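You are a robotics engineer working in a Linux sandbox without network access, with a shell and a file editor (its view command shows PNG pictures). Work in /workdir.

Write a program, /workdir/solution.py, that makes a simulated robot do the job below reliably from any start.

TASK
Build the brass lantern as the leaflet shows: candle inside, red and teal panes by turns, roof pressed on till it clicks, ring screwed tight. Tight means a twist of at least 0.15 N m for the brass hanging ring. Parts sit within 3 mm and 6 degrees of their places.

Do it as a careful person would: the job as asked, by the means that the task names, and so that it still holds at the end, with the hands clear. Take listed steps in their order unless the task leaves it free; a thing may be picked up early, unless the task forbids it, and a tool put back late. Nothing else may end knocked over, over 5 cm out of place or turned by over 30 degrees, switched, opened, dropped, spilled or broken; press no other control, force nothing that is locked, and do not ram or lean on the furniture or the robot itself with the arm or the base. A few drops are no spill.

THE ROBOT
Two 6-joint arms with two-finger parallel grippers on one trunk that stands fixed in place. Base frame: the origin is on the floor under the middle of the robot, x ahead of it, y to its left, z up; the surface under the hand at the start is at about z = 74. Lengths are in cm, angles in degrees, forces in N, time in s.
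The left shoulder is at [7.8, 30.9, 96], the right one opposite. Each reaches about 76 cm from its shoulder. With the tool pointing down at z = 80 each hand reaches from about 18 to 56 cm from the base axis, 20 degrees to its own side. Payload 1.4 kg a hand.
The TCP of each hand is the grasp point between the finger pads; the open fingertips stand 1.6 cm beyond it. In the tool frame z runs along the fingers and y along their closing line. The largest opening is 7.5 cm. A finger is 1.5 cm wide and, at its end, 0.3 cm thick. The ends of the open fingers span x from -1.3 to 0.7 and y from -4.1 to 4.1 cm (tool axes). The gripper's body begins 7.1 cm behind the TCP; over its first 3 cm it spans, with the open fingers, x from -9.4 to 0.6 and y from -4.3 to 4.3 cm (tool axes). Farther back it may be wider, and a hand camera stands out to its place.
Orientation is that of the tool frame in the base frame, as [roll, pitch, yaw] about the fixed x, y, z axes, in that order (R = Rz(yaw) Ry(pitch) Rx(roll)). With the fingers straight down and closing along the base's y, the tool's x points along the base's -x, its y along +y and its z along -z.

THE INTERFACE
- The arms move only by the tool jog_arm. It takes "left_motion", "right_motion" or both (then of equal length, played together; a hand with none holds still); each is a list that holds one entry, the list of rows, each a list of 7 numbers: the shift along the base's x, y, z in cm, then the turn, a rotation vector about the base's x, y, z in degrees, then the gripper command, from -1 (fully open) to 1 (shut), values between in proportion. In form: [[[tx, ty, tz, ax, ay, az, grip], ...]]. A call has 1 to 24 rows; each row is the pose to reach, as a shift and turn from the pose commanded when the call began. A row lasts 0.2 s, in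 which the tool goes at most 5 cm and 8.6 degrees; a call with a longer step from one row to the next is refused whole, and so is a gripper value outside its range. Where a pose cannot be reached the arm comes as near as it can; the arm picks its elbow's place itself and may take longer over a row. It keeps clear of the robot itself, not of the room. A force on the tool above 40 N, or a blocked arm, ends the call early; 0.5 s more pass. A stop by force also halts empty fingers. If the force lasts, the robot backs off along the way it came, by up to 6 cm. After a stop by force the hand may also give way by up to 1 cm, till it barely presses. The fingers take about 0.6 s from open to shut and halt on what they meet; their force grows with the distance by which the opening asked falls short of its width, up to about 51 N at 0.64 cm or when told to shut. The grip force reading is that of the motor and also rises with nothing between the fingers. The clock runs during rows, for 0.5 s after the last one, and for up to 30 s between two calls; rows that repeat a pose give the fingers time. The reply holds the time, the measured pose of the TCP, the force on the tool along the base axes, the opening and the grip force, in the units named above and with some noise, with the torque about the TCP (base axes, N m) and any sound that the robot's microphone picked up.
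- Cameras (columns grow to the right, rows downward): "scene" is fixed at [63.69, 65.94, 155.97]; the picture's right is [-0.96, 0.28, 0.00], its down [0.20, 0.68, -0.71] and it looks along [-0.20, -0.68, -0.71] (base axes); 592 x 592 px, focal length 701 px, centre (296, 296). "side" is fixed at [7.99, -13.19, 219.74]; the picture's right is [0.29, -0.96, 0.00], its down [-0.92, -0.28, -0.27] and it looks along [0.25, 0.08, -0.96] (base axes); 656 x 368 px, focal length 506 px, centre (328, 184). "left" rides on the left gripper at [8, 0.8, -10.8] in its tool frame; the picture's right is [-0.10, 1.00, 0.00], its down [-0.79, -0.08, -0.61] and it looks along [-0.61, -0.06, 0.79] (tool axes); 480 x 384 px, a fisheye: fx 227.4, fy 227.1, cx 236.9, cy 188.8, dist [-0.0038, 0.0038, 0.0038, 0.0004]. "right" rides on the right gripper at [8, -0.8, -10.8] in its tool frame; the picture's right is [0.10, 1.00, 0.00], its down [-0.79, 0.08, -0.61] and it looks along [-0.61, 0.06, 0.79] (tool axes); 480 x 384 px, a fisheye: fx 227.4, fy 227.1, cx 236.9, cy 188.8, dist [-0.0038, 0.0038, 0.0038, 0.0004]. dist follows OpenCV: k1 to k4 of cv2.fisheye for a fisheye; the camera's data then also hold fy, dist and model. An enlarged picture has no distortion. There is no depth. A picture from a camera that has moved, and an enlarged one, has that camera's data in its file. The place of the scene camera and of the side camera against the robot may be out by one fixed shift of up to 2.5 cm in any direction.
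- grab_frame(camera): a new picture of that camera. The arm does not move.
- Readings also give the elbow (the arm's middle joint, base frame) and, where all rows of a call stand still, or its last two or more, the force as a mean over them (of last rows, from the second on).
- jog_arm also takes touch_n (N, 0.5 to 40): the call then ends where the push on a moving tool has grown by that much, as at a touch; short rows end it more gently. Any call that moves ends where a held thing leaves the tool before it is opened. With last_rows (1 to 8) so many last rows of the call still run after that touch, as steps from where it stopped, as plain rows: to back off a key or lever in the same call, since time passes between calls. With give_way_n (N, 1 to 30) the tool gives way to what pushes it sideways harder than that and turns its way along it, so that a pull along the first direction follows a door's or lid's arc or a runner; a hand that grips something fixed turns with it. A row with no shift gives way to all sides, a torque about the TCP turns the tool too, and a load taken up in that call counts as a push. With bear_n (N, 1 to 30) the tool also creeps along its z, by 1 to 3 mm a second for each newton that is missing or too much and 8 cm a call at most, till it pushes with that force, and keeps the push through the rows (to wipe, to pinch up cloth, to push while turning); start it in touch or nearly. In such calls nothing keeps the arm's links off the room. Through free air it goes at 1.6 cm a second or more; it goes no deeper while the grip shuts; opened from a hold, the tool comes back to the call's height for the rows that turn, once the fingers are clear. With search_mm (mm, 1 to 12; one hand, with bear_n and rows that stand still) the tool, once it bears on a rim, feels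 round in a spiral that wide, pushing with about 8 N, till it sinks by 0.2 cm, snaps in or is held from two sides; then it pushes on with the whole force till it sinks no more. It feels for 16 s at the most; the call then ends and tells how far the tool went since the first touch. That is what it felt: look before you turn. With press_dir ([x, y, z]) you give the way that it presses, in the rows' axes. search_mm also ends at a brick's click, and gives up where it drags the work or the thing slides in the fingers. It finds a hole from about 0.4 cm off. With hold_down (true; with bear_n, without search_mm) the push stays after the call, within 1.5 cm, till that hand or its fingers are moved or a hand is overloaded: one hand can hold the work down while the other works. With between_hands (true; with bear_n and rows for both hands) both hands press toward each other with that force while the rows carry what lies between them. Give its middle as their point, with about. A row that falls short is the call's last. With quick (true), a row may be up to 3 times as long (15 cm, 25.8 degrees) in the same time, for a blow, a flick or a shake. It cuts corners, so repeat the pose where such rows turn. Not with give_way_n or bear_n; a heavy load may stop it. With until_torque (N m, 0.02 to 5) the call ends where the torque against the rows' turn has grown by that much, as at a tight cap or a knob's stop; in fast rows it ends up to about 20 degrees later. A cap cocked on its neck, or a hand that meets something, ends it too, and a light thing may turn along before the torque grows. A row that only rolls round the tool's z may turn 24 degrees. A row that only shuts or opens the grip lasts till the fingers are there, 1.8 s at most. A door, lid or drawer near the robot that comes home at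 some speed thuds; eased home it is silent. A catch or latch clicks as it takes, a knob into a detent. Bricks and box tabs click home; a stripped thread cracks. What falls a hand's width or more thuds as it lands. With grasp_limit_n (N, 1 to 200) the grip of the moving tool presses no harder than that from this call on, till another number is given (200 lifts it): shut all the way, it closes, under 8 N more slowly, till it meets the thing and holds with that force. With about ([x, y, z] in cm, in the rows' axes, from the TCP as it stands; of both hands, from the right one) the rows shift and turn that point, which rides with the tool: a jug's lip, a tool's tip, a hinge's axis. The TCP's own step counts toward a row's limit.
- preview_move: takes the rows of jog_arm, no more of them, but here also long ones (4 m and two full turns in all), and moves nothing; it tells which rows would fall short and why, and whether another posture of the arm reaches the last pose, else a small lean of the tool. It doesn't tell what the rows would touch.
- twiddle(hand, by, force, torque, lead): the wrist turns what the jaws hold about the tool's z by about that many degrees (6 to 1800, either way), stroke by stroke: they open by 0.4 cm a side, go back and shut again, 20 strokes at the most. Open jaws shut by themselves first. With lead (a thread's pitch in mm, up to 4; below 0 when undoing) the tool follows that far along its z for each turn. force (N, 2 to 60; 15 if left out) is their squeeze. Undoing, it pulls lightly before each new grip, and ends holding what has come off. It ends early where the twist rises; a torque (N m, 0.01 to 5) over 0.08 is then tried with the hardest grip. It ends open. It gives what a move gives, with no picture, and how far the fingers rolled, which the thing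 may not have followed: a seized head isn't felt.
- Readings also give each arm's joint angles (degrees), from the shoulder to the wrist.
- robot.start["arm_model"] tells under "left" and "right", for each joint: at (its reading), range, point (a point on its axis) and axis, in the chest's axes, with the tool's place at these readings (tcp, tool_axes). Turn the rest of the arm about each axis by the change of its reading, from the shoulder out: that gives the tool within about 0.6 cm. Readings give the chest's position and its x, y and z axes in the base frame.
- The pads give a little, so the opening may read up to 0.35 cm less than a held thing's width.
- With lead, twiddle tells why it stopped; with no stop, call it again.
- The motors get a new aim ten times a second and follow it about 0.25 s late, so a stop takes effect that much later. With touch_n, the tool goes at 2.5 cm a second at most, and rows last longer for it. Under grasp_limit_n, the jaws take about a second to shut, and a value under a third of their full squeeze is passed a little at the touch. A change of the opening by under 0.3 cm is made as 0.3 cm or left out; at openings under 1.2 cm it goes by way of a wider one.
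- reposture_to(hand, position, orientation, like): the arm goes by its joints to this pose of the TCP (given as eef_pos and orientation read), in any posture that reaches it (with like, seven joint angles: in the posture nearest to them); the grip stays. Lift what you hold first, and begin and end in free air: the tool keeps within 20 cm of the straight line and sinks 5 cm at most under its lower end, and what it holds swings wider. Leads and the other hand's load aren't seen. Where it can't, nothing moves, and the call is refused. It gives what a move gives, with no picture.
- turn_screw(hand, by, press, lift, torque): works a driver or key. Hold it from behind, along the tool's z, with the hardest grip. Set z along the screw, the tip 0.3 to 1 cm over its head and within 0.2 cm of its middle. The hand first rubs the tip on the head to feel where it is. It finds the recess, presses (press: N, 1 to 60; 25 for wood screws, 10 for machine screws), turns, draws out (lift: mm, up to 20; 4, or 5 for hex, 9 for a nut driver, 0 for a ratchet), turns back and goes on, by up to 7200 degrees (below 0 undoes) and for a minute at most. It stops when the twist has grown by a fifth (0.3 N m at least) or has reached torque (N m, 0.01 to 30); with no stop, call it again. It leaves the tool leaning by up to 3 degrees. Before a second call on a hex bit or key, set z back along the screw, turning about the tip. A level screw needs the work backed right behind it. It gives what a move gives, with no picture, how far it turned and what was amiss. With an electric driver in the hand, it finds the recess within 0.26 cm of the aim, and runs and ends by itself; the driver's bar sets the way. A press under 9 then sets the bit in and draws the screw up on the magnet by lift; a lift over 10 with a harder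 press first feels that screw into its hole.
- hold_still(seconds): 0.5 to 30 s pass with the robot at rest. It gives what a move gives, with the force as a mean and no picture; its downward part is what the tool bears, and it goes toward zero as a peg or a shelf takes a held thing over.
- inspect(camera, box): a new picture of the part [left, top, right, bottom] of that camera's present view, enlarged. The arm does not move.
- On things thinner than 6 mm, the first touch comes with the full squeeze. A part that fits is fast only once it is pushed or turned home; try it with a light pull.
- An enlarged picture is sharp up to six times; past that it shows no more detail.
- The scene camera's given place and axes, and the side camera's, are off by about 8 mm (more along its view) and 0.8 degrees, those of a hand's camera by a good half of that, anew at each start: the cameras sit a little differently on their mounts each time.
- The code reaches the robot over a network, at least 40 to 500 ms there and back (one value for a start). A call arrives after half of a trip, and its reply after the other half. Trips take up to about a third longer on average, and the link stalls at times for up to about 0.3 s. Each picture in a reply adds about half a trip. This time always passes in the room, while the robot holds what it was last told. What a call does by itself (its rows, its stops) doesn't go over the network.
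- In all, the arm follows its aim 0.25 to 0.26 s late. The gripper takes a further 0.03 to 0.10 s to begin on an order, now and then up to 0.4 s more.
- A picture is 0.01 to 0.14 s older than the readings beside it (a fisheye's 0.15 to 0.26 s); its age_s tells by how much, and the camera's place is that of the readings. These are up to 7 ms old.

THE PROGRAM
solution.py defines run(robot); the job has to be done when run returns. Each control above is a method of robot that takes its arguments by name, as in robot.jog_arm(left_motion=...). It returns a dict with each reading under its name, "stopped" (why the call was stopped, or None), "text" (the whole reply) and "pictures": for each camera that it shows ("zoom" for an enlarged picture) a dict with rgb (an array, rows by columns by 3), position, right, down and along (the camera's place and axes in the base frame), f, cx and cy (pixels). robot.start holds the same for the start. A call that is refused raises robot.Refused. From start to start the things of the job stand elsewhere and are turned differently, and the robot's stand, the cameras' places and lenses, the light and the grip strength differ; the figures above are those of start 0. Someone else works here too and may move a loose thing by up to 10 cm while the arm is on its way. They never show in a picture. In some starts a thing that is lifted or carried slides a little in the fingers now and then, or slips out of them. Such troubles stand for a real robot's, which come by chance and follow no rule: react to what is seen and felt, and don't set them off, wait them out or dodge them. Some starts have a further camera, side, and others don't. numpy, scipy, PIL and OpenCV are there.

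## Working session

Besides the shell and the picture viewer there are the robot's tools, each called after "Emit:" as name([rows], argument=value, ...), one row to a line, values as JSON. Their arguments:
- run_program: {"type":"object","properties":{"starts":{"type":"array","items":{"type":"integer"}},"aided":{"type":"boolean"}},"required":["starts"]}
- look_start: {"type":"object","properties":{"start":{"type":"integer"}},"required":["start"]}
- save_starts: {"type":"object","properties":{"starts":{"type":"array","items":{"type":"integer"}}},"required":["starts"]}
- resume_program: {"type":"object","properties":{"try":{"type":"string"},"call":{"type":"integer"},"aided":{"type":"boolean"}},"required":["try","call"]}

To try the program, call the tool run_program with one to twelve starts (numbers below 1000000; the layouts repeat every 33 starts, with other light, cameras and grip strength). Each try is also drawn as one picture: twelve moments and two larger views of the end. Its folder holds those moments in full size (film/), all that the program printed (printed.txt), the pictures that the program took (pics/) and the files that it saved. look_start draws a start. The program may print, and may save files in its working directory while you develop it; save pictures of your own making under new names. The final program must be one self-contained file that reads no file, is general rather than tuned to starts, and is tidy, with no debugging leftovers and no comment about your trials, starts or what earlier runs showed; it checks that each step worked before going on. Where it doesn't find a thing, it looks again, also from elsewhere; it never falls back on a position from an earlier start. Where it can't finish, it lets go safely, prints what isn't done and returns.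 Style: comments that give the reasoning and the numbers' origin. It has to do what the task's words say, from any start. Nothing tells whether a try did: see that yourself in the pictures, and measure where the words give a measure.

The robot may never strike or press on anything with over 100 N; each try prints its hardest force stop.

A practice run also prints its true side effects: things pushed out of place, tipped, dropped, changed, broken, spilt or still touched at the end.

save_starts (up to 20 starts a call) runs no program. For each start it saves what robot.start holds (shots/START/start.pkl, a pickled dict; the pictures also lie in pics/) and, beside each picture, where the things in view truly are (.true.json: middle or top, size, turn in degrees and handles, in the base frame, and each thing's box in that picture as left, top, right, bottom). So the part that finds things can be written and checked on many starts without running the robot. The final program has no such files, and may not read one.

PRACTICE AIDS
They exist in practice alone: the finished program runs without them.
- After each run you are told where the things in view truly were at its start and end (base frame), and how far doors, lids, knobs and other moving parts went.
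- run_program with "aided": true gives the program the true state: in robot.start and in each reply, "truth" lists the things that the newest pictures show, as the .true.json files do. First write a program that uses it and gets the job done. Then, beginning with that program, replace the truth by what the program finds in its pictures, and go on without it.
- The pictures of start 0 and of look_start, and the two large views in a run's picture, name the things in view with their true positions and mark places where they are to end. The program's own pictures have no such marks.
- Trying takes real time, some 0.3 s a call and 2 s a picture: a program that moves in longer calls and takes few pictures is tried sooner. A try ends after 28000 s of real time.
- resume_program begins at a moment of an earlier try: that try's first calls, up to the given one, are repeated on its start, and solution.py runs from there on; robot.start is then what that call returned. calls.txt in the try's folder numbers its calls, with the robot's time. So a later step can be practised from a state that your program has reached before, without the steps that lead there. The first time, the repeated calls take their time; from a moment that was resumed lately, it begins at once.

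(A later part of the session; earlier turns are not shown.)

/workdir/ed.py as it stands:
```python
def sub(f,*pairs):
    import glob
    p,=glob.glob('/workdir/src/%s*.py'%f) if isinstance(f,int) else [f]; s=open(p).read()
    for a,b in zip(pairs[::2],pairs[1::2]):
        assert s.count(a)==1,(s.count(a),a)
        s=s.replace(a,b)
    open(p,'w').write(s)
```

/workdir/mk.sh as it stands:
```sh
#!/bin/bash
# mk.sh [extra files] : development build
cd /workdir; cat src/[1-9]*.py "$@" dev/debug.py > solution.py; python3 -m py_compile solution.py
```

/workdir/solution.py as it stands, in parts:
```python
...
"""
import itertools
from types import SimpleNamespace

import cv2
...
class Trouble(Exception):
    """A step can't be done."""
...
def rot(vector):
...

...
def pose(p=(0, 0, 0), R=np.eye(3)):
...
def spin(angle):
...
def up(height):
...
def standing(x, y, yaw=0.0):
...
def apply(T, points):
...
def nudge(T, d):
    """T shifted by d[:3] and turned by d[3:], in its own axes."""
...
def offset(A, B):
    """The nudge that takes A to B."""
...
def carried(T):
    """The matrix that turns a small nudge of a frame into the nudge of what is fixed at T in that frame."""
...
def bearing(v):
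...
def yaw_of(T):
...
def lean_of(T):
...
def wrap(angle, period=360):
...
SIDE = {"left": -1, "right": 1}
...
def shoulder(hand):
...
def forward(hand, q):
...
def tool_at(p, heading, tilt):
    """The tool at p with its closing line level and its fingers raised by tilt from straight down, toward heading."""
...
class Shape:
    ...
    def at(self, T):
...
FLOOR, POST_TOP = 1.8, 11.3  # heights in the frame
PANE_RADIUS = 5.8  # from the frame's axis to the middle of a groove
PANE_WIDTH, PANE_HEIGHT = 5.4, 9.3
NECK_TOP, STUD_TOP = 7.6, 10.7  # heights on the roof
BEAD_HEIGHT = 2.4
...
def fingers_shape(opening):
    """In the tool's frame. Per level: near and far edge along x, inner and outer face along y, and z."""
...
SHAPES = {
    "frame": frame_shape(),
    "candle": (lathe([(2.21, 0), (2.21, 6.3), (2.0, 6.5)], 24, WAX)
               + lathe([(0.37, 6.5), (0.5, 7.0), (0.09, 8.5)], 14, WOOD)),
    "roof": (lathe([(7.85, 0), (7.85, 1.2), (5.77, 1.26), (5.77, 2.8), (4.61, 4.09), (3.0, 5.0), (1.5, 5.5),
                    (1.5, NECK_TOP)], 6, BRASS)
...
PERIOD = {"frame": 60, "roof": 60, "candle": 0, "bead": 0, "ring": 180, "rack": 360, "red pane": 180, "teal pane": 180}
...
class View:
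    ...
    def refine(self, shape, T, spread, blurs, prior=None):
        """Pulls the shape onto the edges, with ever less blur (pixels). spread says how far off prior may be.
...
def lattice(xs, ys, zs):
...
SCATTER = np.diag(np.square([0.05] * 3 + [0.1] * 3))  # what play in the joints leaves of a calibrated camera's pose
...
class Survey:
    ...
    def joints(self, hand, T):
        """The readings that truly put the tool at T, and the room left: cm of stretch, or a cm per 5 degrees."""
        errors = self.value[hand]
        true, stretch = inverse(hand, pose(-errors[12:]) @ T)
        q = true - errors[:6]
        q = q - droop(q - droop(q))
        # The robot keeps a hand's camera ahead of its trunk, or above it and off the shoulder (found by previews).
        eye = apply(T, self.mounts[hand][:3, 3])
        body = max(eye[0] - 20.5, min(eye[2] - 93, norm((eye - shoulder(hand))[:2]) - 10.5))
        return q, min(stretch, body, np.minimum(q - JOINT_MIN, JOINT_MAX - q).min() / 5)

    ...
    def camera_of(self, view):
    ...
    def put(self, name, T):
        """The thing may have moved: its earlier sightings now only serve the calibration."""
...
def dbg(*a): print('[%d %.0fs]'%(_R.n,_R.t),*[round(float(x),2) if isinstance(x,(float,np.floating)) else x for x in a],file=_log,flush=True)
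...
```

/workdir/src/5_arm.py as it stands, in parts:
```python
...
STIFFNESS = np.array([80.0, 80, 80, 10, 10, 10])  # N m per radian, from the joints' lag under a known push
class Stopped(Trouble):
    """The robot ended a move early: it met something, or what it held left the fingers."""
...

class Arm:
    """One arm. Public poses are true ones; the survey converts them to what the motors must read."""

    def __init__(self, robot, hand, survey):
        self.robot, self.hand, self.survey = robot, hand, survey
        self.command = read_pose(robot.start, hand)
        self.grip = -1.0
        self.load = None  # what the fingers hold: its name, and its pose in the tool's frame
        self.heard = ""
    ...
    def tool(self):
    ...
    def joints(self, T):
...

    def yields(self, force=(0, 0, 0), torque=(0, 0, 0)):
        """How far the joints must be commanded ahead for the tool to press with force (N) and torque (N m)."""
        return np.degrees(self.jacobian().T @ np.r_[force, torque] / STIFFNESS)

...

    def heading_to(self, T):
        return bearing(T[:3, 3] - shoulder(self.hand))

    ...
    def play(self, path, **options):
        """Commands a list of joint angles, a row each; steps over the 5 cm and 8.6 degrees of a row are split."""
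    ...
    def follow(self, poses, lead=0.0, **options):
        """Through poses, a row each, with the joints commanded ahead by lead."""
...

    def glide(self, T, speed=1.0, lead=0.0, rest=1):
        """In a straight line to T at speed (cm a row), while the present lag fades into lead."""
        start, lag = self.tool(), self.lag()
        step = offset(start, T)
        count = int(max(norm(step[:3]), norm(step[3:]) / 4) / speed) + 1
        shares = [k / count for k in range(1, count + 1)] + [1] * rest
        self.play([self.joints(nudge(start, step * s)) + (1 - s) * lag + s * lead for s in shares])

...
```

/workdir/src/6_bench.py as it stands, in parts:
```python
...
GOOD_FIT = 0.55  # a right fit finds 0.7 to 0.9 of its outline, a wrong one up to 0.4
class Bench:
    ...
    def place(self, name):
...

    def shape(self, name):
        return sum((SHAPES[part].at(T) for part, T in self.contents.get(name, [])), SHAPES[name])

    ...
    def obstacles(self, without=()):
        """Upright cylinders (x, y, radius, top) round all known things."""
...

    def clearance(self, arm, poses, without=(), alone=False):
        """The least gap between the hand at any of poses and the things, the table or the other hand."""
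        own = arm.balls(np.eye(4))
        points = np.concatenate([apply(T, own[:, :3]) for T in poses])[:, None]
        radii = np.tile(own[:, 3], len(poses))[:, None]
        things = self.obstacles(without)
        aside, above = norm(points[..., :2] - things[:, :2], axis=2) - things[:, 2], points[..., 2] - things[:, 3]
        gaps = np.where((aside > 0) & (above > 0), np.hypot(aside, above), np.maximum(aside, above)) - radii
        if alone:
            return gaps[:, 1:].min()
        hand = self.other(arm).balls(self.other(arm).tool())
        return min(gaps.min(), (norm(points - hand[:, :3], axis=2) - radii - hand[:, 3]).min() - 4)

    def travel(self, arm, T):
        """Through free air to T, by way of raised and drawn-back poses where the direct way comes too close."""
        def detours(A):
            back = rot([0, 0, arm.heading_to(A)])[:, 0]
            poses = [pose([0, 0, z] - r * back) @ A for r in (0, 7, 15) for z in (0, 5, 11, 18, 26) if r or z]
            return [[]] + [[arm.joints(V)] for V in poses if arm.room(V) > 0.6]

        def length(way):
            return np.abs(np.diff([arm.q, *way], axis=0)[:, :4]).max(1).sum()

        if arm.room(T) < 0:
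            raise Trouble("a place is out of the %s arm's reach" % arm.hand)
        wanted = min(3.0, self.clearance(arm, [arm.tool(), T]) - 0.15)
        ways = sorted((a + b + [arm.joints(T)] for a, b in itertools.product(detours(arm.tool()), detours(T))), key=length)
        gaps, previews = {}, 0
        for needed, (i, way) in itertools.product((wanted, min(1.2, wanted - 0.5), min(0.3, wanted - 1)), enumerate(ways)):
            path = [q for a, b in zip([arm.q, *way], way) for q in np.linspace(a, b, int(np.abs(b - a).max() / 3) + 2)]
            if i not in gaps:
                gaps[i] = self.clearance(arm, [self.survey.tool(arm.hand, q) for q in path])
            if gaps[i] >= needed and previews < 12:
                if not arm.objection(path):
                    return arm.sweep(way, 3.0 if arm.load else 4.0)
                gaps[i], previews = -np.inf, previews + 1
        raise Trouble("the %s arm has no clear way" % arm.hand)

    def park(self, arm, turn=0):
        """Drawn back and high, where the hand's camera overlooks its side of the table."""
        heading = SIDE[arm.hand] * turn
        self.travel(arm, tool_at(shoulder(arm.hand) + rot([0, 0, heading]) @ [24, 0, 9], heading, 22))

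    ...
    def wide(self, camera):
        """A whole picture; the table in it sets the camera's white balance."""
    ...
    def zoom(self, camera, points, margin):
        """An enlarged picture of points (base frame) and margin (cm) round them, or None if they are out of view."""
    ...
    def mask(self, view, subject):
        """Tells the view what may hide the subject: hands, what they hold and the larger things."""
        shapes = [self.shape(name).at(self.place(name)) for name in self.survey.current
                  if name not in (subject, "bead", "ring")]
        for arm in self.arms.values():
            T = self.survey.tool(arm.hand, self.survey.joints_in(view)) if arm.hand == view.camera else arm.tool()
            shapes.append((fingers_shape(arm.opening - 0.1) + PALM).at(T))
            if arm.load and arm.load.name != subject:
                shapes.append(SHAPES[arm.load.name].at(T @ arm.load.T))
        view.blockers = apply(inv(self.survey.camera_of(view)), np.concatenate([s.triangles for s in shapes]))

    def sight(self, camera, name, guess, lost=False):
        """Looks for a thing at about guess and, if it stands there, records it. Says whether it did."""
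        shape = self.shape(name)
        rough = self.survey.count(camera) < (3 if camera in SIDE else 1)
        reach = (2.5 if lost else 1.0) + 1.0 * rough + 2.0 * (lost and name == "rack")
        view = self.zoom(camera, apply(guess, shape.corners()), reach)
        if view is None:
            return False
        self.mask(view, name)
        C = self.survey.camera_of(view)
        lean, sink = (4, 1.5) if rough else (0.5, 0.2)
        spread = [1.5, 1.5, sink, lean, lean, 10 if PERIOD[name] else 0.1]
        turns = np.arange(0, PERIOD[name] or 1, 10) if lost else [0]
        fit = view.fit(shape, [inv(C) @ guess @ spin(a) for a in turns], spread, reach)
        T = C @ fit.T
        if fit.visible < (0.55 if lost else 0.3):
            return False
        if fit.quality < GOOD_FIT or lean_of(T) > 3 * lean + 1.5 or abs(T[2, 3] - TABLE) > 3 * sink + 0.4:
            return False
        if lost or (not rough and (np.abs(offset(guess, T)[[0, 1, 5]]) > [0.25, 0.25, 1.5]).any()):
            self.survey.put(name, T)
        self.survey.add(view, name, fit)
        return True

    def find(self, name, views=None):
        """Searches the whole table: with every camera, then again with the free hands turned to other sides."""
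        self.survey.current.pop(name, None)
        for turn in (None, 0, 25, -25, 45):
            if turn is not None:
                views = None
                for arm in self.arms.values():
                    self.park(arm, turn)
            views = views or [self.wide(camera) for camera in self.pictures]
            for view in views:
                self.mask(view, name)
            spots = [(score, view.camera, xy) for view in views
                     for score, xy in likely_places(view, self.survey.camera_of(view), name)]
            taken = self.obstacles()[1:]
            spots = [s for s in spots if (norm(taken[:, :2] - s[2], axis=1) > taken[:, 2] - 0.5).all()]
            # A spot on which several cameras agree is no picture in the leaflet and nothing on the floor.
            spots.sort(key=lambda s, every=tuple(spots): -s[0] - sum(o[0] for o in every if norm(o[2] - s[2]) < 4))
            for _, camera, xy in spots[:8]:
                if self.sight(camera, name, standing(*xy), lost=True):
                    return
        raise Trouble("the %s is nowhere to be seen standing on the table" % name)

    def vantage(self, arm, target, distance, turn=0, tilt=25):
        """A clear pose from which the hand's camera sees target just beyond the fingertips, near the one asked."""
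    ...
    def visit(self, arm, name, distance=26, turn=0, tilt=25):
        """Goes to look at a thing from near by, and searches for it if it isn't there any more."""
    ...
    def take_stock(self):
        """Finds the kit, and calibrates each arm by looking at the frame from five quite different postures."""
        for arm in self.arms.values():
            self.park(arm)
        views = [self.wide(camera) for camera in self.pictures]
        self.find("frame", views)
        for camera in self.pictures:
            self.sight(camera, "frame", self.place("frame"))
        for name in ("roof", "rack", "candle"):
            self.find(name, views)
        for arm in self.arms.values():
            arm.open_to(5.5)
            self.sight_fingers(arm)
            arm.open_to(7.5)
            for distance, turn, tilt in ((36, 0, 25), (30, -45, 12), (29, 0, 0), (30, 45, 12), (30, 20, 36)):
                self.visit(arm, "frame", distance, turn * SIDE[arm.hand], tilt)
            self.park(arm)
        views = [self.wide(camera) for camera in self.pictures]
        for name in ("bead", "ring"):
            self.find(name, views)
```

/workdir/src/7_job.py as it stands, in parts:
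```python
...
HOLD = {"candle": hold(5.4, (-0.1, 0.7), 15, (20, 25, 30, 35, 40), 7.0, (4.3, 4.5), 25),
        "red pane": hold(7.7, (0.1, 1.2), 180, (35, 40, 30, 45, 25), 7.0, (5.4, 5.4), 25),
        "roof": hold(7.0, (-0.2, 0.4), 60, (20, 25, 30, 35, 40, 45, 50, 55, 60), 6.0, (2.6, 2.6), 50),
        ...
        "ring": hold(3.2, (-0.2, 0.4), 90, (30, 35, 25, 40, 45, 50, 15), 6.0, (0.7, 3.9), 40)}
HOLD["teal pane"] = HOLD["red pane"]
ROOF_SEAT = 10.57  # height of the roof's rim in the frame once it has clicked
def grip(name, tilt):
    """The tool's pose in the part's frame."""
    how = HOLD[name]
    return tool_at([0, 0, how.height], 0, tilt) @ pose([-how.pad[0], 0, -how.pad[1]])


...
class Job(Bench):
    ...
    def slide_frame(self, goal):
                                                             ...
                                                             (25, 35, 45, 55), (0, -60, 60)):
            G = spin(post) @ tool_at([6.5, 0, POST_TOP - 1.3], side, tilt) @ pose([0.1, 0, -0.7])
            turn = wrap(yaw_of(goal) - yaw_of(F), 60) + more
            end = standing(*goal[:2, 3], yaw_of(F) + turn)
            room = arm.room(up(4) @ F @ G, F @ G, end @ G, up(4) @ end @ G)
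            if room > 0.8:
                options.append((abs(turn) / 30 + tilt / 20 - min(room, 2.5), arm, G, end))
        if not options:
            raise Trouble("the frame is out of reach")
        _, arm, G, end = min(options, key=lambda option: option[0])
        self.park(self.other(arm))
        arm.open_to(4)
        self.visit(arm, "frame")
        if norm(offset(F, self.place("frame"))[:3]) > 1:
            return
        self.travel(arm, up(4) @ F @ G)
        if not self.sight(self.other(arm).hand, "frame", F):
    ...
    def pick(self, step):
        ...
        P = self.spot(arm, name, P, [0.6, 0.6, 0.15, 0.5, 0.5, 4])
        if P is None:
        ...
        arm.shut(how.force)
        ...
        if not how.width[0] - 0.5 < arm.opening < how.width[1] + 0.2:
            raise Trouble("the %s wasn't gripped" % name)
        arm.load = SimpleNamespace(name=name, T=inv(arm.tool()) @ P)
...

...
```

```bash
cd /workdir && rm src/7_job.py && cat > src/7_plan.py <<'E'
# ---------------------------------------------------------------------------------------------------- planning

def hold(height, pad, period, tilts, opening, widths, force, approach):
    """How a part is held.

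    The point of its axis at height goes to pad (x and z in the tool's frame), and the same grip fits every period
    degrees round it. Tool tilts are listed best first: more tilt reaches farther, but lowers the hand's camera.
    The hand comes down from approach above with the given opening, and squeezes with force (N).
    """
    return SimpleNamespace(**locals())


PANE_HOLD = hold(7.7, (0.1, 1.2), 180, (35, 30, 40, 25, 20, 45, 15, 10, 5, 0), 7.0, [PANE_WIDTH], 30, 4)
HOLD = {"candle": hold(5.4, (-0.1, 0.7), 15, (20, 25, 15, 30, 10, 35, 0, 40), 7.0, [4.4], 35, 6),
        "red pane": PANE_HOLD, "teal pane": PANE_HOLD,
        "roof": hold(7.0, (-0.2, 0.4), 60, (25, 30, 20, 35, 40, 10, 45, 50, 55, 60, 0), 6.0, [2.6], 50, 6.5),
        "bead": hold(1.2, (0.0, 0.75), 15, (30, 35, 25, 40, 45, 20, 15, 5), 6.0, [3.35], 30, 4),
        "ring": hold(3.2, (-0.35, 0.25), 90, (35, 40, 30, 45, 25, 50, 15, 5), 6.0, [0.7, 3.7], 35, 5)}
ROOF_SEAT = 10.57  # height of the roof's rim in the frame once it has clicked
BEAD_SEAT = ROOF_SEAT + NECK_TOP
RING_SEAT = BEAD_SEAT + BEAD_HEIGHT


def grip(name, tilt):
    """The tool's pose in the part's frame."""
    how = HOLD[name]
    return tool_at([0, 0, how.height], 0, tilt) @ pose([-how.pad[0], 0, -how.pad[1]])


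def leaflet():
    """The steps: part, seat in the frame, height at which it enters, turns that fit the seat, and usual hand."""
    steps = [("candle", spin(30) @ up(FLOOR), POST_TOP, 60, "right")]  # at these turns the fingers pass the posts
    steps += [("teal pane" if k % 2 else "red pane", spin(30 + 60 * k) @ pose([PANE_RADIUS, 0, FLOOR]), POST_TOP, 180, "left")
              for k in (0, 2, 4, 1, 3, 5)]
    steps += [("roof", up(ROOF_SEAT), POST_TOP, 60, "right"),
              ("bead", up(BEAD_SEAT), ROOF_SEAT + STUD_TOP, 15, "right"),
              ("ring", up(RING_SEAT), ROOF_SEAT + STUD_TOP, 15, "right")]
    return [SimpleNamespace(name=name, seat=seat, depth=mouth - seat[2, 3], period=period, hand=hand)
            for name, seat, mouth, period, hand in steps]


def facing(arm, P, period, count=1):
    """The count turns of P, by multiples of period, whose x points most nearly away from the arm's shoulder."""
    away = arm.heading_to(P) - yaw_of(P)
    return [P @ spin(a) for a in sorted(range(0, 360, period), key=lambda a: abs(wrap(a - away)))[:count]]


class Planner(Bench):
    """Chooses grips, and keeps the frame where the arms can work on it."""

    def __init__(self, robot):
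        super().__init__(robot)
        self.todo = leaflet()

    def source(self, step):
        """Where the step's part waits. Panes leave the rack in the order of their steps."""
        if "pane" not in step.name:
            return self.place(step.name)
        waiting = [id(s) for s in self.todo if "pane" in s.name]
        return self.place("rack") @ self.contents["rack"][waiting.index(id(step)) - len(waiting)][1]

    def pick_options(self, arm, step):
        """For each tilt at which the arm can take the part: the cost, and the part's pose turned to suit the grip."""
        how, options = HOLD[step.name], {}
        for P, tilt in itertools.product(facing(arm, self.source(step), how.period, 11), how.tilts):
            T = P @ grip(step.name, tilt)
            room = arm.room(T, up(how.approach) @ T)
            if room > 0.3:
                gap = self.grip_clearance(T, how.opening, "rack" if "pane" in step.name else step.name)
                cost = abs(wrap(yaw_of(P) - arm.heading_to(P))) / 40 + 4 * max(0, 1.5 - room) + 4 * max(0, 1.5 - gap)
                if gap > 0 and cost < options.get(tilt, [np.inf])[0]:
                    options[tilt] = (cost, P)
        return options

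    def seat_room(self, arm, step, F, tilt):
        """The arm's room over the seat with the frame at F; the ring must also be turned there."""
        G = grip(step.name, tilt)
        turns = (-35, 35) if step.name == "ring" else (0,)
        return max(arm.room(*[P @ up(z) @ spin(a) @ G for a in turns for z in (0, step.depth + 2)])
                   for P in facing(arm, F @ step.seat, step.period))

    def choose_grip(self, step):
        """The arm, the part's pose and the tool's pose in it that reach both part and seat most comfortably."""
        options = []
        for arm in self.arms.values():
            for tilt, (cost, P) in self.pick_options(arm, step).items():
                room = self.seat_room(arm, step, self.place("frame"), tilt)
                cost += 0.4 * HOLD[step.name].tilts.index(tilt) + 5 * (arm.hand != step.hand) + 4 * max(0, 2.5 - room)
                if room > 0.2:
                    options.append((cost, arm, P, grip(step.name, tilt)))
        if not options:
            raise Trouble("neither arm can carry the %s to its place" % step.name)
        return min(options, key=lambda option: option[0])[1:]

    def free_spots(self):
        """Places on the table to which the frame can slide in a straight line."""
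        here, things = self.place("frame")[:2, 3], self.obstacles(without=["frame"])[1:]

        def gaps(xy):
            return norm(things[:, :2] - np.linspace(here, xy, 20)[:, None], axis=2).min(0) - things[:, 2] - 8.3

        spots = lattice(np.arange(34, 58, 1.5), np.arange(-15, 16, 1.5), [1])
        spots = spots[(spots @ self.table.T).max(1) < -2.5, :2]
        return [here] + [xy for xy in spots if (gaps(xy) > np.minimum(3.0, gaps(here) - 0.1)).all()]

    def arrange(self):
        """If the next step is out of reach, or on an empty frame any step, moves the frame to the best free spot."""
        # Per step: each arm that can take the part, with the largest tilt that it can do so at.
        carriers = [[(arm, min(max(tilts), 45 if "pane" in step.name or step.name == "ring" else 35))
                     for arm in self.arms.values() for tilts in [self.pick_options(arm, step)] if tilts]
                    for step in self.todo]

        def shortfalls(F, spare_tilt):
            return np.array([min([max(0, 2 - self.seat_room(arm, step, F, tilt - spare_tilt)) + 0.4 * (arm.hand != step.hand)
                                  for arm, tilt in able] or [0]) for step, able in zip(self.todo, carriers)])

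        def cost(T):
            weights = 1 + 6 * 0.5 ** np.arange(len(self.todo))  # later steps can have the frame moved again
            return weights @ shortfalls(T, 5) + 0.05 * norm(offset(F, T)[:3]) + 0.005 * abs(offset(F, T)[5])

        empty = not self.contents["frame"]
        for _ in range(4):
            F = self.place("frame")
            now = shortfalls(F, 0)[:None if empty else 1]
            dbg('short', now)
            if now.max() < 0.5:
                return
            # The left arm, which brings the panes, does best with a slot square to it.
            goal = min((standing(*xy, yaw_of(F) + wrap(bearing(xy - shoulder("left")[:2]) + 30 - yaw_of(F), 60) + a)
                        for xy in self.free_spots() for a in ((0, 60) if empty else (0, 60, -60))), key=cost)
            dbg('goal', goal[:2, 3], yaw_of(goal), shortfalls(goal, 5))
            if (now < shortfalls(goal, 0)[:len(now)] + 0.4).all():
                return
            if empty:  # its six sides are alike, so they are just numbered anew
                F = F @ spin(offset(F, goal)[5] - wrap(offset(F, goal)[5], 60))
                self.survey.put("frame", F)
            if not empty or shortfalls(F, 0).max() >= 0.5:
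                self.slide_frame(goal)

    def slide_frame(self, goal):
        """Takes the frame by a post and slides it over the table, as far toward goal as one grip allows."""
        F, options = self.place("frame"), []
        for arm, post, side, tilt, share in itertools.product(self.arms.values(), range(0, 360, 60), (-90, 90),
                                                              (25, 35, 45, 55, 65), (1, 0.7, 0.4)):
            G = spin(post) @ tool_at([6.5, 0, POST_TOP - 1.1], side, tilt) @ pose([0.1, 0, -0.7])
            end = nudge(F, offset(F, goal) * share)
            room = arm.room(up(4) @ F @ G, F @ G, end @ G, up(4) @ end @ G)
            if room > 0.8 and min(self.grip_clearance(T @ G, 4, "frame") for T in (F, end)) > 1.5:
                options.append((tilt / 20 - min(room, 2.5) - 10 * share, arm, G, end))
        if not options:
            raise Trouble("the frame is out of reach")
        _, arm, G, end = min(options, key=lambda option: option[0])
        self.park(self.other(arm))
        arm.open_to(4)
        self.travel(arm, up(4) @ F @ G)
        self.confirm_place("frame", arm)
        arm.descend(self.place("frame") @ G, 0.2)
        arm.shut(45)
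        dbg('post', arm.hand, arm.opening, end[:2, 3], yaw_of(end))
        if not 1.1 < arm.opening < 2.0:  # a post is 1.6 cm thick
            raise Trouble("the frame's post wasn't gripped")
        arm.glide(end @ G, 0.6)
        arm.settle(end @ G, 0.25, tries=2)
        self.survey.put("frame", arm.tool() @ inv(G))
        arm.let_go(2.5)
        arm.glide(up(4) @ arm.tool())
        self.visit(arm, "frame")
        self.park(arm)


E
cat > src/8_job.py <<'E'
# ---------------------------------------------------------------------------------------------------- assembly

TIGHT = 0.25  # N m beyond what a loose ring reads: the 0.15 asked, and a margin for the reading's error


class Job(Planner):
    """Fetches the parts and puts them in."""

    def post(self, arm, step):
        """Posts the free hand beside the frame, out of the other's way, to watch the part go in."""
        target = apply(self.place("frame"), [0, 0, step.seat[2, 3] + step.depth])
        T = self.vantage(arm, target, 39, 48 * SIDE[arm.hand], 45)
        if T is not None and norm(T[:3, 3] - arm.tool()[:3, 3]) > 3:
            self.travel(arm, T)

    def fetch(self, step):
        name, how = step.name, HOLD[step.name]
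        arm, P, G = self.choose_grip(step)
        dbg('grip', arm.hand, 180 - lean_of(G), wrap(yaw_of(P) - arm.heading_to(P)))
        if arm.hand == step.hand:
            self.post(self.other(arm), step)
        else:
            self.park(self.other(arm), -50)
        arm.open_to(how.opening)
        self.travel(arm, up(how.approach) @ P @ G)
        P = self.spot(arm.hand, name, P, [0.8, 0.8, 0.2, 0.6, 0.6, 4], 1.5)
        if P is None:
            raise Trouble("the %s isn't where it was" % name)
        arm.descend(P @ G, 0.15)
        arm.shut(how.force)
        dbg('shut', arm.opening, offset(P @ G, arm.tool()))
        if not arm.holds(how.widths):
            raise Trouble("the %s wasn't gripped" % name)
        arm.load = SimpleNamespace(name=name, T=inv(arm.tool()) @ P)
        if "pane" in name:
            self.contents["rack"].pop(0)
        else:
            del self.survey.current[name]
        arm.glide(up(4) @ arm.tool(), 0.6)
        self.check_load(arm)
        return arm

    def check_load(self, arm):
        """Measures how the load now sits in the fingers: it may have slid."""
        load = arm.load
        P = self.spot(arm.hand, load.name, arm.tool() @ load.T, [0.5, 0.5, 0.5, 5, 5, 5], 1.5)
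        if P is None or not arm.holds(HOLD[load.name].widths):
            raise Trouble("the %s has slipped" % load.name)
        load.T = inv(arm.tool()) @ P

    def gauge(self, arm):
        """Where the frame is for this arm, from both hands' pictures of it together with the load."""
        self.check_load(arm)
        F, held = self.place("frame"), arm.tool() @ arm.load.T
        guess = inv(F) @ held
        points = apply(held, SHAPES[arm.load.name].corners())
        info, pull, found = np.diag(1 / np.square([0.3, 0.3, 0.3, 0.5, 0.5, 0.5])), np.zeros(6), False
        for camera in SIDE:
            view = self.zoom(camera, np.r_[points, points - [0, 0, 5]], 2.0)
            part = view and self.locate(view, arm.load.name, held, [0.3, 0.3, 0.3, 0.6, 0.6, 0.6], 1.0)
            frame = part and self.locate(view, "frame", F, [0.4, 0.4, 0.2, 0.3, 0.3, 2], 1.0)
            if frame:
                seen = inv(frame.T) @ part.T
                weight = inv(inv(part.info) + carried(seen) @ inv(frame.info) @ carried(seen).T + SCATTER / 4)
                dbg('  gauge', camera, offset(guess, seen), np.sqrt(np.diag(inv(weight)))[:3])
                info, pull, found = info + weight, pull + weight @ offset(guess, seen), True
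        if not found:
            raise Trouble("the frame isn't where it was")
        return held @ inv(nudge(guess, np.linalg.solve(info, pull)))

    def hover(self, arm, step, P, tip=(0, 0, 0)):
        """Brings the load to P in the frame, its point tip to a millimetre. Gives the frame's pose for this arm."""
        self.travel(arm, self.place("frame") @ up(1.3) @ P @ inv(arm.load.T))
        self.post(self.other(arm), step)
        F = self.gauge(arm)
        T = F @ P @ inv(arm.load.T)
        if self.hands_apart(arm, [T, up(-step.depth) @ T]) < 3:
            self.park(self.other(arm))
        arm.glide(T, 0.5)
        arm.settle(T, 0.1, apply(arm.load.T, tip), 6)
        dbg(' hover', offset(F @ P, arm.tool() @ arm.load.T), 'room', arm.room(T), 'lag', arm.lag())
        return F

    def lower(self, arm, seat, height, speed, slack):
        """Lowers the load to height over its seat. It is caught on something if it stays more than slack above."""
        arm.glide(up(height) @ seat @ inv(arm.load.T), speed)
        for _ in range(2):  # the joints' friction alone can hold it up by half a centimetre
            left = offset(seat, arm.tool() @ arm.load.T)[2] - height
            dbg(' lower', height, offset(seat, arm.tool() @ arm.load.T), arm.force)
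            if left < slack:
                return
            arm.follow([up(-0.5) @ arm.tool()] * 2, arm.lag())
        raise Trouble("the %s caught on its way in" % arm.load.name)

    def put_candle(self, arm, step, seat):
        seat = self.hover(arm, step, up(step.depth + 0.5) @ seat) @ seat
        self.lower(arm, seat, 1.6, 0.7, 1.0)
        arm.settle(up(1.5) @ seat @ inv(arm.load.T), 0.12, arm.load.T[:3, 3])
        self.lower(arm, seat, -0.2, 0.3, 0.6)  # the cup's rim would stop it 0.9 cm up
        arm.let_go(0.8)

    def put_pane(self, arm, step, seat):
        """Its width has under a millimetre of play, so one corner goes in first and feels for the groove's floor."""
        def cornerwise(side, roll, aside, sunk):
            corner = pose([0, side * PANE_WIDTH / 2, 0])
            return seat @ pose([0, side * aside, step.depth - sunk]) @ corner @ pose(R=rot([-side * roll, 0, 0])) @ inv(corner)

        side = max((-1, 1), key=lambda s: arm.room(self.place("frame") @ cornerwise(s, 14, 0, -1.8) @ inv(arm.load.T)))
        F = self.hover(arm, step, cornerwise(side, 14, -0.25, -0.4), [0, side * PANE_WIDTH / 2, 0])
        G = inv(arm.load.T)
        self.lower(arm, F @ cornerwise(side, 14, -0.25, 0.75), 0, 0.3, 0.4)
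        arm.follow([F @ cornerwise(side, *stage) @ G for stage in (
            (14, 0, 0.75), (14, 0.2, 0.75), (11, 0.25, 0.8), (8, 0.3, 0.85), (5, 0.3, 0.95), (2, 0.25, 1.1), (0, 0.1, 1.4))], arm.lag())
        self.lower(arm, F @ seat, step.depth - 2, 0.3, 0.9)
        # The fingers stop just over the posts, and the grooves guide the pane the rest of the way.
        overlap = PANE_HEIGHT - apply(G, fingers_shape(arm.opening).corners())[:, 2].min()
        self.lower(arm, F @ seat, overlap + 0.45, 0.6, 1.0)
        arm.let_go(1.0)

    def put_roof(self, arm, step, seat):
        seat = self.hover(arm, step, up(step.depth + 0.4) @ seat) @ seat
        self.lower(arm, seat, -0.2, 0.3, 0.65)
        rest = offset(self.gauge(arm) @ step.seat, arm.tool() @ arm.load.T)
        dbg(' rest', rest[:3], lean_of(arm.tool() @ arm.load.T))
        if rest[2] > 0.45 or lean_of(arm.tool() @ arm.load.T) > 2.5:  # it rests on its catches 0.15 cm up
            raise Trouble("the roof sits on a post")
        arm.let_go(2.0)

    def put_bead(self, arm, step, seat):
        seat = self.hover(arm, step, up(step.depth + 0.35) @ seat) @ seat
        self.lower(arm, seat, step.depth - 1.2, 0.25, 0.7)
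        self.lower(arm, seat, 0.3, 0.3, 0.7)
        arm.let_go(1.5)

    def put_ring(self, arm, step, seat):
        """It sinks 0.35 cm over the stud before the thread begins; a first short turn makes that take."""
        seat = self.hover(arm, step, up(step.depth + 0.35) @ seat @ spin(20)) @ seat
        self.lower(arm, seat @ spin(20), -0.2, 0.2, 0.8)
        rest = offset(self.gauge(arm) @ step.seat, arm.tool() @ arm.load.T)
        dbg(' rest', rest[:3], lean_of(arm.tool() @ arm.load.T))
        if rest[2] > 0.58 or norm(rest[:2]) > 0.2:
            raise Trouble("the ring missed the stud")
        arm.twist(arm.tool() @ arm.load.T, -45, 2)
        self.ring = arm.tool() @ arm.load.T
        arm.let_go(5.5 - arm.opening)

    def press_roof(self):
        """Grips the neck anew, with the tool as upright as will reach, and presses harder until the roof snaps in."""
        options = [(tilt + 12 * (arm.hand == "left"), arm, P, grip("roof", tilt))
                   for arm in self.arms.values() for tilt in range(10, 46, 3)
                   for P in facing(arm, self.place("frame") @ up(ROOF_SEAT + 0.1), 60)
                   if arm.room(P @ grip("roof", tilt)) > 1.5 and arm.room(up(2) @ P @ grip("roof", tilt)) > 0.4]
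        if not options:
            raise Trouble("the roof can't be pressed on where the frame stands")
        _, arm, P, G = min(options, key=lambda option: option[0])
        dbg('press', arm.hand, 180 - lean_of(G))
        self.straddle(arm, "roof", P, G)
        arm.shut(200)
        if not arm.holds(HOLD["roof"].widths):
            raise Trouble("the roof's neck wasn't gripped")
        T, arm.heard = arm.tool(), ""
        for force in (12, 20, 24, 28, 32, 36):  # push fits need up to 24 N, and the joints' friction takes some
            arm.glide(T, lead=arm.yields([0, 0, -force]), rows=4)
            dbg(' press', force, offset(T, arm.tool()), arm.force)
            if "snap" in arm.heard or "click" in arm.heard:
                arm.glide(T, lead=0.0, rows=4)
                return arm.let_go(2.5)
        raise Trouble("the roof didn't click")

    def straddle(self, arm, name, P, G):
        """Brings the open fingers round a part on the lantern's axis, for grip G. Gives its pose as seen there."""
        T, here = P @ G, arm.tool()
        if norm(here[:3, 3] - T[:3, 3]) > 2:
            self.withdraw(self.other(arm))
            self.post(self.other(arm), self.todo[0])
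            arm.open_to(5.5)
            # Upright, the tool can't rise far enough to come down over the top.
            above = [up(HOLD[name].approach) @ P @ grip(name, tilt) for tilt in range(30, 70, 5)]
            here = next((A for A in above if arm.room(A) > 0.8), above[-1])
            self.travel(arm, here)
            self.confirm_place("frame", self.other(arm))
            here = up(-HOLD[name].approach) @ here
            arm.descend(here, 0.5)
        arm.glide(T, 1.8, 0.0)
        seen = self.spot(arm.hand, name, P @ (self.ring_turn(P) if name == "ring" else np.eye(4)), [0.4, 0.4, 0.3, 0.5, 0.5, 2], 1.0)
        if seen is None:
            raise Trouble("the %s isn't on the lantern" % name)
        P = pose(seen[:3, 3], P[:3, :3])
        arm.settle(P @ G, 0.17)
        return P

    def ring_turn(self, P):
        return spin(yaw_of(self.ring) - yaw_of(P))

    def choose_stroke(self, flat_only):
        """The arm, grip and angle for the longest clockwise turn of the ring; the hand that is there goes first."""
        options = []
        for arm, quarter, tilt in itertools.product(self.arms.values(), range(0, 4, 1 + flat_only), range(35, 66, 5)):
            P, G = pose(self.ring[:3, 3]) @ spin(yaw_of(self.ring) + 90 * quarter), grip("ring", tilt)
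            angles = list(itertools.takewhile(lambda a: arm.room(P @ spin(-a) @ G) > 1.5, range(0, 91, 10)))
            if angles and angles[-1] >= 20:
                away = norm(arm.tool()[:3, 3] - (P @ G)[:3, 3]) > 2
                aslant = abs(wrap(yaw_of(P) - angles[-1] / 2 - arm.heading_to(P)))
                options.append((30 * away + tilt + aslant / 2 - angles[-1], arm, P, G, angles[-1]))
        if not options:
            raise Trouble("the ring can't be turned where the lantern stands")
        return min(options, key=lambda option: option[0])[1:]

    def screw_ring(self):
        """Turns the ring home in quarter turns, gripping its loop flat and edgewise by turns.

        The edgewise grip slips before the ring is tight, so where it meets resistance only flat grips follow.
        """
        loose, flat_only = [], 0  # the torques read on the loose ring; how many more strokes have to be flat
        for _ in range(40):
            arm, P, G, angle = self.choose_stroke(flat_only > 0)
            turn = self.ring_turn(P)
            P = self.straddle(arm, "ring", P, G)
            arm.shut(40)
            flat, held = arm.opening < 1.0, inv(arm.tool()) @ P @ turn
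            # A stroke ends at most 45 degrees past the arm's own heading, so that the next is centred on it.
            angle = angle if flat_only else min(angle, max(20, wrap(yaw_of(P) - arm.heading_to(P)) + 45))
            try:
                arm.twist(P, -angle, 1.5, until_torque=0.12)
                loose.append(arm.torque[2])
                flat_only, stopped = max(0, flat_only - 1), False
            except Stopped:
                flat_only, stopped = 2, True
            dbg('stroke', arm.hand, 180 - lean_of(G), wrap(yaw_of(P) - arm.heading_to(P)), angle, arm.opening, arm.torque, arm.force, offset(P @ turn, arm.tool() @ held))
            tight = stopped and flat and self.tighten(arm, held, max(0.03, np.median(loose or [0.1])))
            self.ring = arm.tool() @ held
            arm.let_go(5.5 - arm.opening)
            if stopped:
                self.sight_ring(self.other(arm))
            if tight:
                return
        raise Trouble("the ring doesn't get tight")

    def tighten(self, arm, held, friction):
        """Turns on in small steps until the twist reads tight; a growing push keeps the lantern from turning along."""
        P, G = arm.tool() @ held, inv(held)
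        for k in range(1, 11):
            arm.glide(P @ spin(-1.5 * k) @ G, lead=arm.yields([0, 0, -min(k, 8)]), rows=3)
            dbg(' tighten', k, arm.torque, arm.force, arm.opening, offset(P, arm.tool() @ held), friction)
            if arm.torque[2] - friction > TIGHT:
                return True
        return False

    def sight_ring(self, arm):
        """Finds how the ring is turned on the stud, and how high it sits."""
        for camera in (arm.hand, self.other(arm).hand, "scene"):
            if self.sight(camera, "frame", self.place("frame"), parts=-1):
                P = self.place("frame") @ up(RING_SEAT + 0.1)
                ring = self.spot(camera, "ring", P, [0.3, 0.3, 0.3, 0.5, 0.5, 10], 1.0, range(0, 180, 15))
                if ring is not None:
                    self.ring = ring
                    self.contents["frame"][-1] = ("ring", up(RING_SEAT) @ spin(offset(P, ring)[5]))
                    dbg('ring', offset(P, ring), yaw_of(ring))
                    return
        raise Trouble("the ring isn't on the stud")

    def withdraw(self, arm):
        """Straight up until hand and load are clear of everything, or as far as the arm reaches."""
        here = arm.tool()
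        rises = list(itertools.takewhile(lambda z: z == 0 or arm.room(up(z) @ here) > 0.2, np.arange(0, 14.0)))
        rise = next((z for z in rises if self.clearance(arm, [up(z) @ here], alone=True) > 1.5), rises[-1])
        if rise:
            arm.glide(up(rise) @ here, 0.7)

    def assemble(self, step):
        arm = next((arm for arm in self.arms.values() if arm.load), None)
        if arm is None:
            if len(self.todo) > 2:
                self.arrange()
            arm = self.fetch(step)
        F, G = self.place("frame"), inv(arm.load.T)
        seat = max(facing(arm, F @ step.seat, step.period, 2), key=lambda P: min(2.5, arm.room(up(step.depth + 2) @ P @ G)))
        getattr(self, "put_" + step.name.split()[-1])(arm, step, inv(F) @ seat)
        self.contents["frame"].append((step.name, step.seat))
        if step.name == "roof":
            self.press_roof()
        if step.name == "ring":
            self.screw_ring()
        for a in self.arms.values():
            self.withdraw(a)
        self.confirm_place("frame", self.other(arm))
        for camera in (self.other(arm).hand, arm.hand, "scene"):
            P = self.spot(camera, step.name, self.place("frame") @ self.contents["frame"][-1][1], [0.2, 0.2, 0.3, 0.5, 0.5, 0.5], 1.0)
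            if P is not None:
                break
        else:
            dbg('UNCONFIRMED')

    def recover(self):
        for arm in self.arms.values():
            if arm.load and not arm.holds(HOLD[arm.load.name].widths):
                dbg('DROPPED', arm.load.name, arm.tool()[:3, 3])
                self.park(arm)
                [self.wide(c) for c in self.pictures]
                raise KeyError
            if not arm.load and arm.grip > 0.9:
                arm.let_go(1.5)
            self.withdraw(arm)
        for arm in self.arms.values():
            self.park(arm)
        for name in list(self.survey.current):
            if not any(self.sight(camera, name, self.place(name)) for camera in self.pictures):
                self.find(name)

    def build(self):
        self.take_stock()
        troubles = 0
        while self.todo:
            dbg('=====', self.todo[0].name)
            try:
                self.assemble(self.todo[0])
                self.todo.pop(0)
            except Trouble as trouble:
                dbg('TROUBLE', trouble)
                print(trouble)
                troubles += 1
                if troubles > 3 or len(self.contents["frame"]) + len(self.todo) > 10:
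                    raise
                self.recover()
        for arm in self.arms.values():
            self.park(arm)
        print("done")


def run(robot):
    Job(robot).build()
E
python3 - <<'E'
from ed import sub
s=open('src/5_arm.py').read()
i=s.index('    def glide(')
s=s[:i]+'''    def glide(self, T, speed=1.0, lead=None, rows=1):
        """In a straight line to T at speed (cm a row). The joints' present lag is kept, or fades into lead."""
        start, lag = self.tool(), self.lag()
        step, lead = offset(start, T), lag if lead is None else lead
        rows += int(max(norm(step[:3]), norm(step[3:]) / 4) / speed)
        shares = [k / rows for k in range(1, rows + 1)] + [1]
        self.play([self.joints(nudge(start, step * s)) + (1 - s) * lag + s * lead for s in shares])

    def settle(self, T, within, point=(0, 0, 0), tries=5):
        """Adds what the soft joints fall short by until point (tool frame) is where pose T would have it."""
        for _ in range(tries):
            miss = (apply(T, point) - apply(self.tool(), point)) * [1, 1, 0.6]  # height matters less
            if norm(miss) < within and norm(offset(T, self.tool())[3:]) < 0.8:
                return
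            lead = self.lag() - 0.2 * (self.joints(T) - self.q)
            self.follow([T, T], np.clip(lead, -4, 4))

    def descend(self, T, within):
        """Slowly down to T with open fingers, without pressing on if they land on something."""
        self.glide(up(0.15) @ T, 0.7)
        if norm(offset(T, self.tool())[:3]) > 1.1:
            raise Stopped("the %s hand met something" % self.hand)
        self.settle(T, within)

    def twist(self, axis, angle, push, **options):
        """Turns the tool about the z of pose axis, while it pushes down with push (N)."""
        G = inv(axis) @ self.tool()
        axis, G = pose(axis[:3, 3]), pose(R=axis[:3, :3]) @ G
        path = [self.joints(axis @ spin(a) @ G) for a in [*np.linspace(0, angle, int(abs(angle) / 4.2) + 2), angle]]
        self.play([q + self.yields([0, 0, -push], q) for q in path], **options)

    def open_to(self, width):
        grip = float(np.clip(1 - 2 * width / 7.5, -1, 1))
        if abs(grip - self.grip) > 0.1:
            self.grip = grip
            self.play([self.q + self.lag()])

    def shut(self, force):
        self.grip = 1.0
        with suppress(Stopped):  # a part that shifts as the pads meet it can pass for lost; the opening will tell
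            self.play([self.q + self.lag()] * 3, grasp_limit_n=force)

    def holds(self, widths):
        """The pads give, so the opening reads a little less than the width."""
        return any(-0.45 < self.opening - width < 0.25 for width in widths)

    def let_go(self, by):
        """Eases any push first, so that the hand doesn't spring aside as the fingers open."""
        self.load = None
        with suppress(Stopped):
            self.glide(self.tool(), lead=0.0)
        self.open_to(self.opening + by)

    def balls(self):
        """Spheres (x, y, z, radius) in the tool's frame that enclose the hand and its load."""
        if not self.load:
            return hand_balls(self.opening)
        corners = apply(self.load.T, SHAPES[self.load.name].corners())
        hull = corners[ConvexHull(corners).vertices]
        return np.r_[hand_balls(self.opening), [(*p, 0.3) for p in hull[::len(hull) // 40 + 1]]]


'''
s=s.replace('''class Arm:''','''def hand_balls(opening):
    """Spheres (x, y, z, radius) in the tool's frame round camera, its bracket, wrist, fingers and palm."""
    y = opening / 2
    balls = [(8, 0, -10.8, 2.4), (3.5, 0, -12, 1.3), (-4.4, 0, -12, 3.6), (-4.4, 0, -19, 5.5)]
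    for s in (-1, 1):
        balls += [(0, s * (y + 0.1), 0.8, 0.8), (-1.1, s * (y + 0.3), -1.5, 1.5), (-1, s * (y + 1.2), -4.5, 1.7),
                  (-4.5, s * (y + 1.2), -4.8, 1.7), (-1.2, s * 4, -7.8, 2), (-7.6, s * 4, -7.8, 2)]
    return np.array(balls, float)


def balls_at(balls, poses):
    return np.concatenate([np.c_[apply(T, balls[:, :3]), balls[:, 3]] for T in poses])


def least_gap(balls, cylinders):
    aside = norm(balls[:, None, :2] - cylinders[:, :2], axis=2) - cylinders[:, 2]
    above = balls[:, None, 2] - cylinders[:, 3]
    return (np.where((aside > 0) & (above > 0), np.hypot(aside, above), np.maximum(aside, above)) - balls[:, 3:]).min()


class Arm:''')
i=s.index('    def yields('); j=s.index('    def heading_to')
s=s[:i]+'''    def yields(self, force, q=None):
        """How far the joints must be commanded ahead for the tool to press with force (N)."""
        q = self.q if q is None else q
        shifts = np.array([(forward(self.hand, q + d) - forward(self.hand, q))[:3, 3] for d in 0.01 * np.eye(6)])
        return np.degrees(np.degrees(shifts) @ force / STIFFNESS)  # cm per hundredth of a degree are m per degree

'''+s[j:]
open('src/5_arm.py','w').write(s)
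sub(1,"import itertools\n","import itertools\nfrom contextlib import suppress\n")
sub(4,"eye = apply(T, self.mounts[hand][:3, 3])","eye = apply(forward(hand, q), self.mounts[hand][:3, 3])","eye[0] - 20.5, min(eye[2] - 93,","2 * (eye[0] - 19.7), min(eye[2] - 92,")
s=open('src/6_bench.py').read()
i=s.index('    def clearance('); j=s.index('    def travel(')
s=s[:i]+'''    def hands_apart(self, arm, poses):
        """The least gap between the hands, beyond the 4 cm or so on which the robot insists."""
        own, other = balls_at(arm.balls(), poses), balls_at(self.other(arm).balls(), [self.other(arm).tool()])
        return (norm(own[:, None, :3] - other[:, :3], axis=2) - own[:, 3:] - other[:, 3]).min() - 4

    def clearance(self, arm, poses, alone=False):
        """The least gap between the hand at any of poses and the things, the table or the other hand."""
        gap = least_gap(balls_at(arm.balls(), poses), self.obstacles())
        return gap if alone else min(gap, self.hands_apart(arm, poses))

    def grip_clearance(self, T, opening, name):
        """The gap between a hand at T and all things but the one it reaches for."""
        return least_gap(balls_at(hand_balls(opening), [T]), self.obstacles([name])[1:])

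'''+s[j:]
s=s.replace('''    def find(self,''','''    def confirm_place(self, name, arm):
        """Checks, first with that arm's camera, that a thing is still where it was."""
        was = self.place(name)
        cameras = sorted(self.pictures, key=lambda camera: (camera != arm.hand, camera not in SIDE))
        if not any(self.sight(camera, name, was) for camera in cameras) or norm(offset(was, self.place(name))[:3]) > 1.5:
            raise Trouble("the %s isn't where it was" % name)

    def locate(self, view, name, guess, spread, reach, turns=(0,)):
        """Fits a thing that may be reach (cm) from guess; spread is as for refine. None if it isn't there."""
        self.mask(view, name)
        T = inv(self.survey.camera_of(view)) @ guess
        spread = np.array(spread) * [1, 1, 1, 1, 1, 1 if PERIOD[name] else 0.02]
        fit = view.fit(self.shape(name), [T @ spin(a) for a in turns], spread, reach)
        fit.info = fit.info + np.diag(1 / np.square(spread))
        dbg('   locate', view.camera, name, fit.quality, fit.visible, offset(T, fit.T))
        return fit if fit.quality > GOOD_FIT else None

    def spot(self, camera, name, guess, spread, reach, turns=(0,)):
        """Where a camera sees a part that should be near guess, in any pose, or None."""
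        view = self.zoom(camera, apply(guess, SHAPES[name].corners()), reach)
        fit = view and self.locate(view, name, guess, spread, reach, turns)
        return fit and self.survey.camera_of(view) @ fit.T

    def find(self,''')
open('src/6_bench.py','w').write(s)
sub(6,'''    def shape(self, name):
        return sum((SHAPES[part].at(T) for part, T in self.contents.get(name, [])), SHAPES[name])''',
'''    def shape(self, name, without="ring"):
        """A thing with its contents. The ring is always left out, since its turn changes."""
        return sum((SHAPES[part].at(T) for part, T in self.contents.get(name, []) if part not in (without, "ring")),
                   SHAPES[name])''',
"shapes = [self.shape(name).at(","shapes = [self.shape(name, subject).at(",
'''        for name in ("bead", "ring"):
            self.find(name, views)
''','''        for name in ("bead", "ring"):
            self.find(name, views)
        feet = [apply(self.place(name), SHAPES[name].corners())[:, :2] for name in self.survey.current]
        self.table = ConvexHull(np.concatenate(feet)).equations  # between the things there is table for sure
''',
'''        self.travel(arm, tool_at(shoulder(arm.hand) + rot([0, 0, heading]) @ [24, 0, 9], heading, 22))''',
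'''        T = tool_at(shoulder(arm.hand) + rot([0, 0, heading]) @ [25.5, 0, 9], heading, 22)
        if norm(offset(T, arm.tool())) > 3:
            self.travel(arm, T)''',
"turns = np.arange(0, PERIOD[name] or 1, 10) if lost","turns = np.arange(0, 360 if len(self.contents.get(name, [])) > 1 else PERIOD[name] or 1, 10) if lost")
sub(8,', parts=-1)',')')
E
./mk.sh; python3 -m pyflakes solution.py 2>&1 | head
```

```text
python3.13: No module named pyflakes
```

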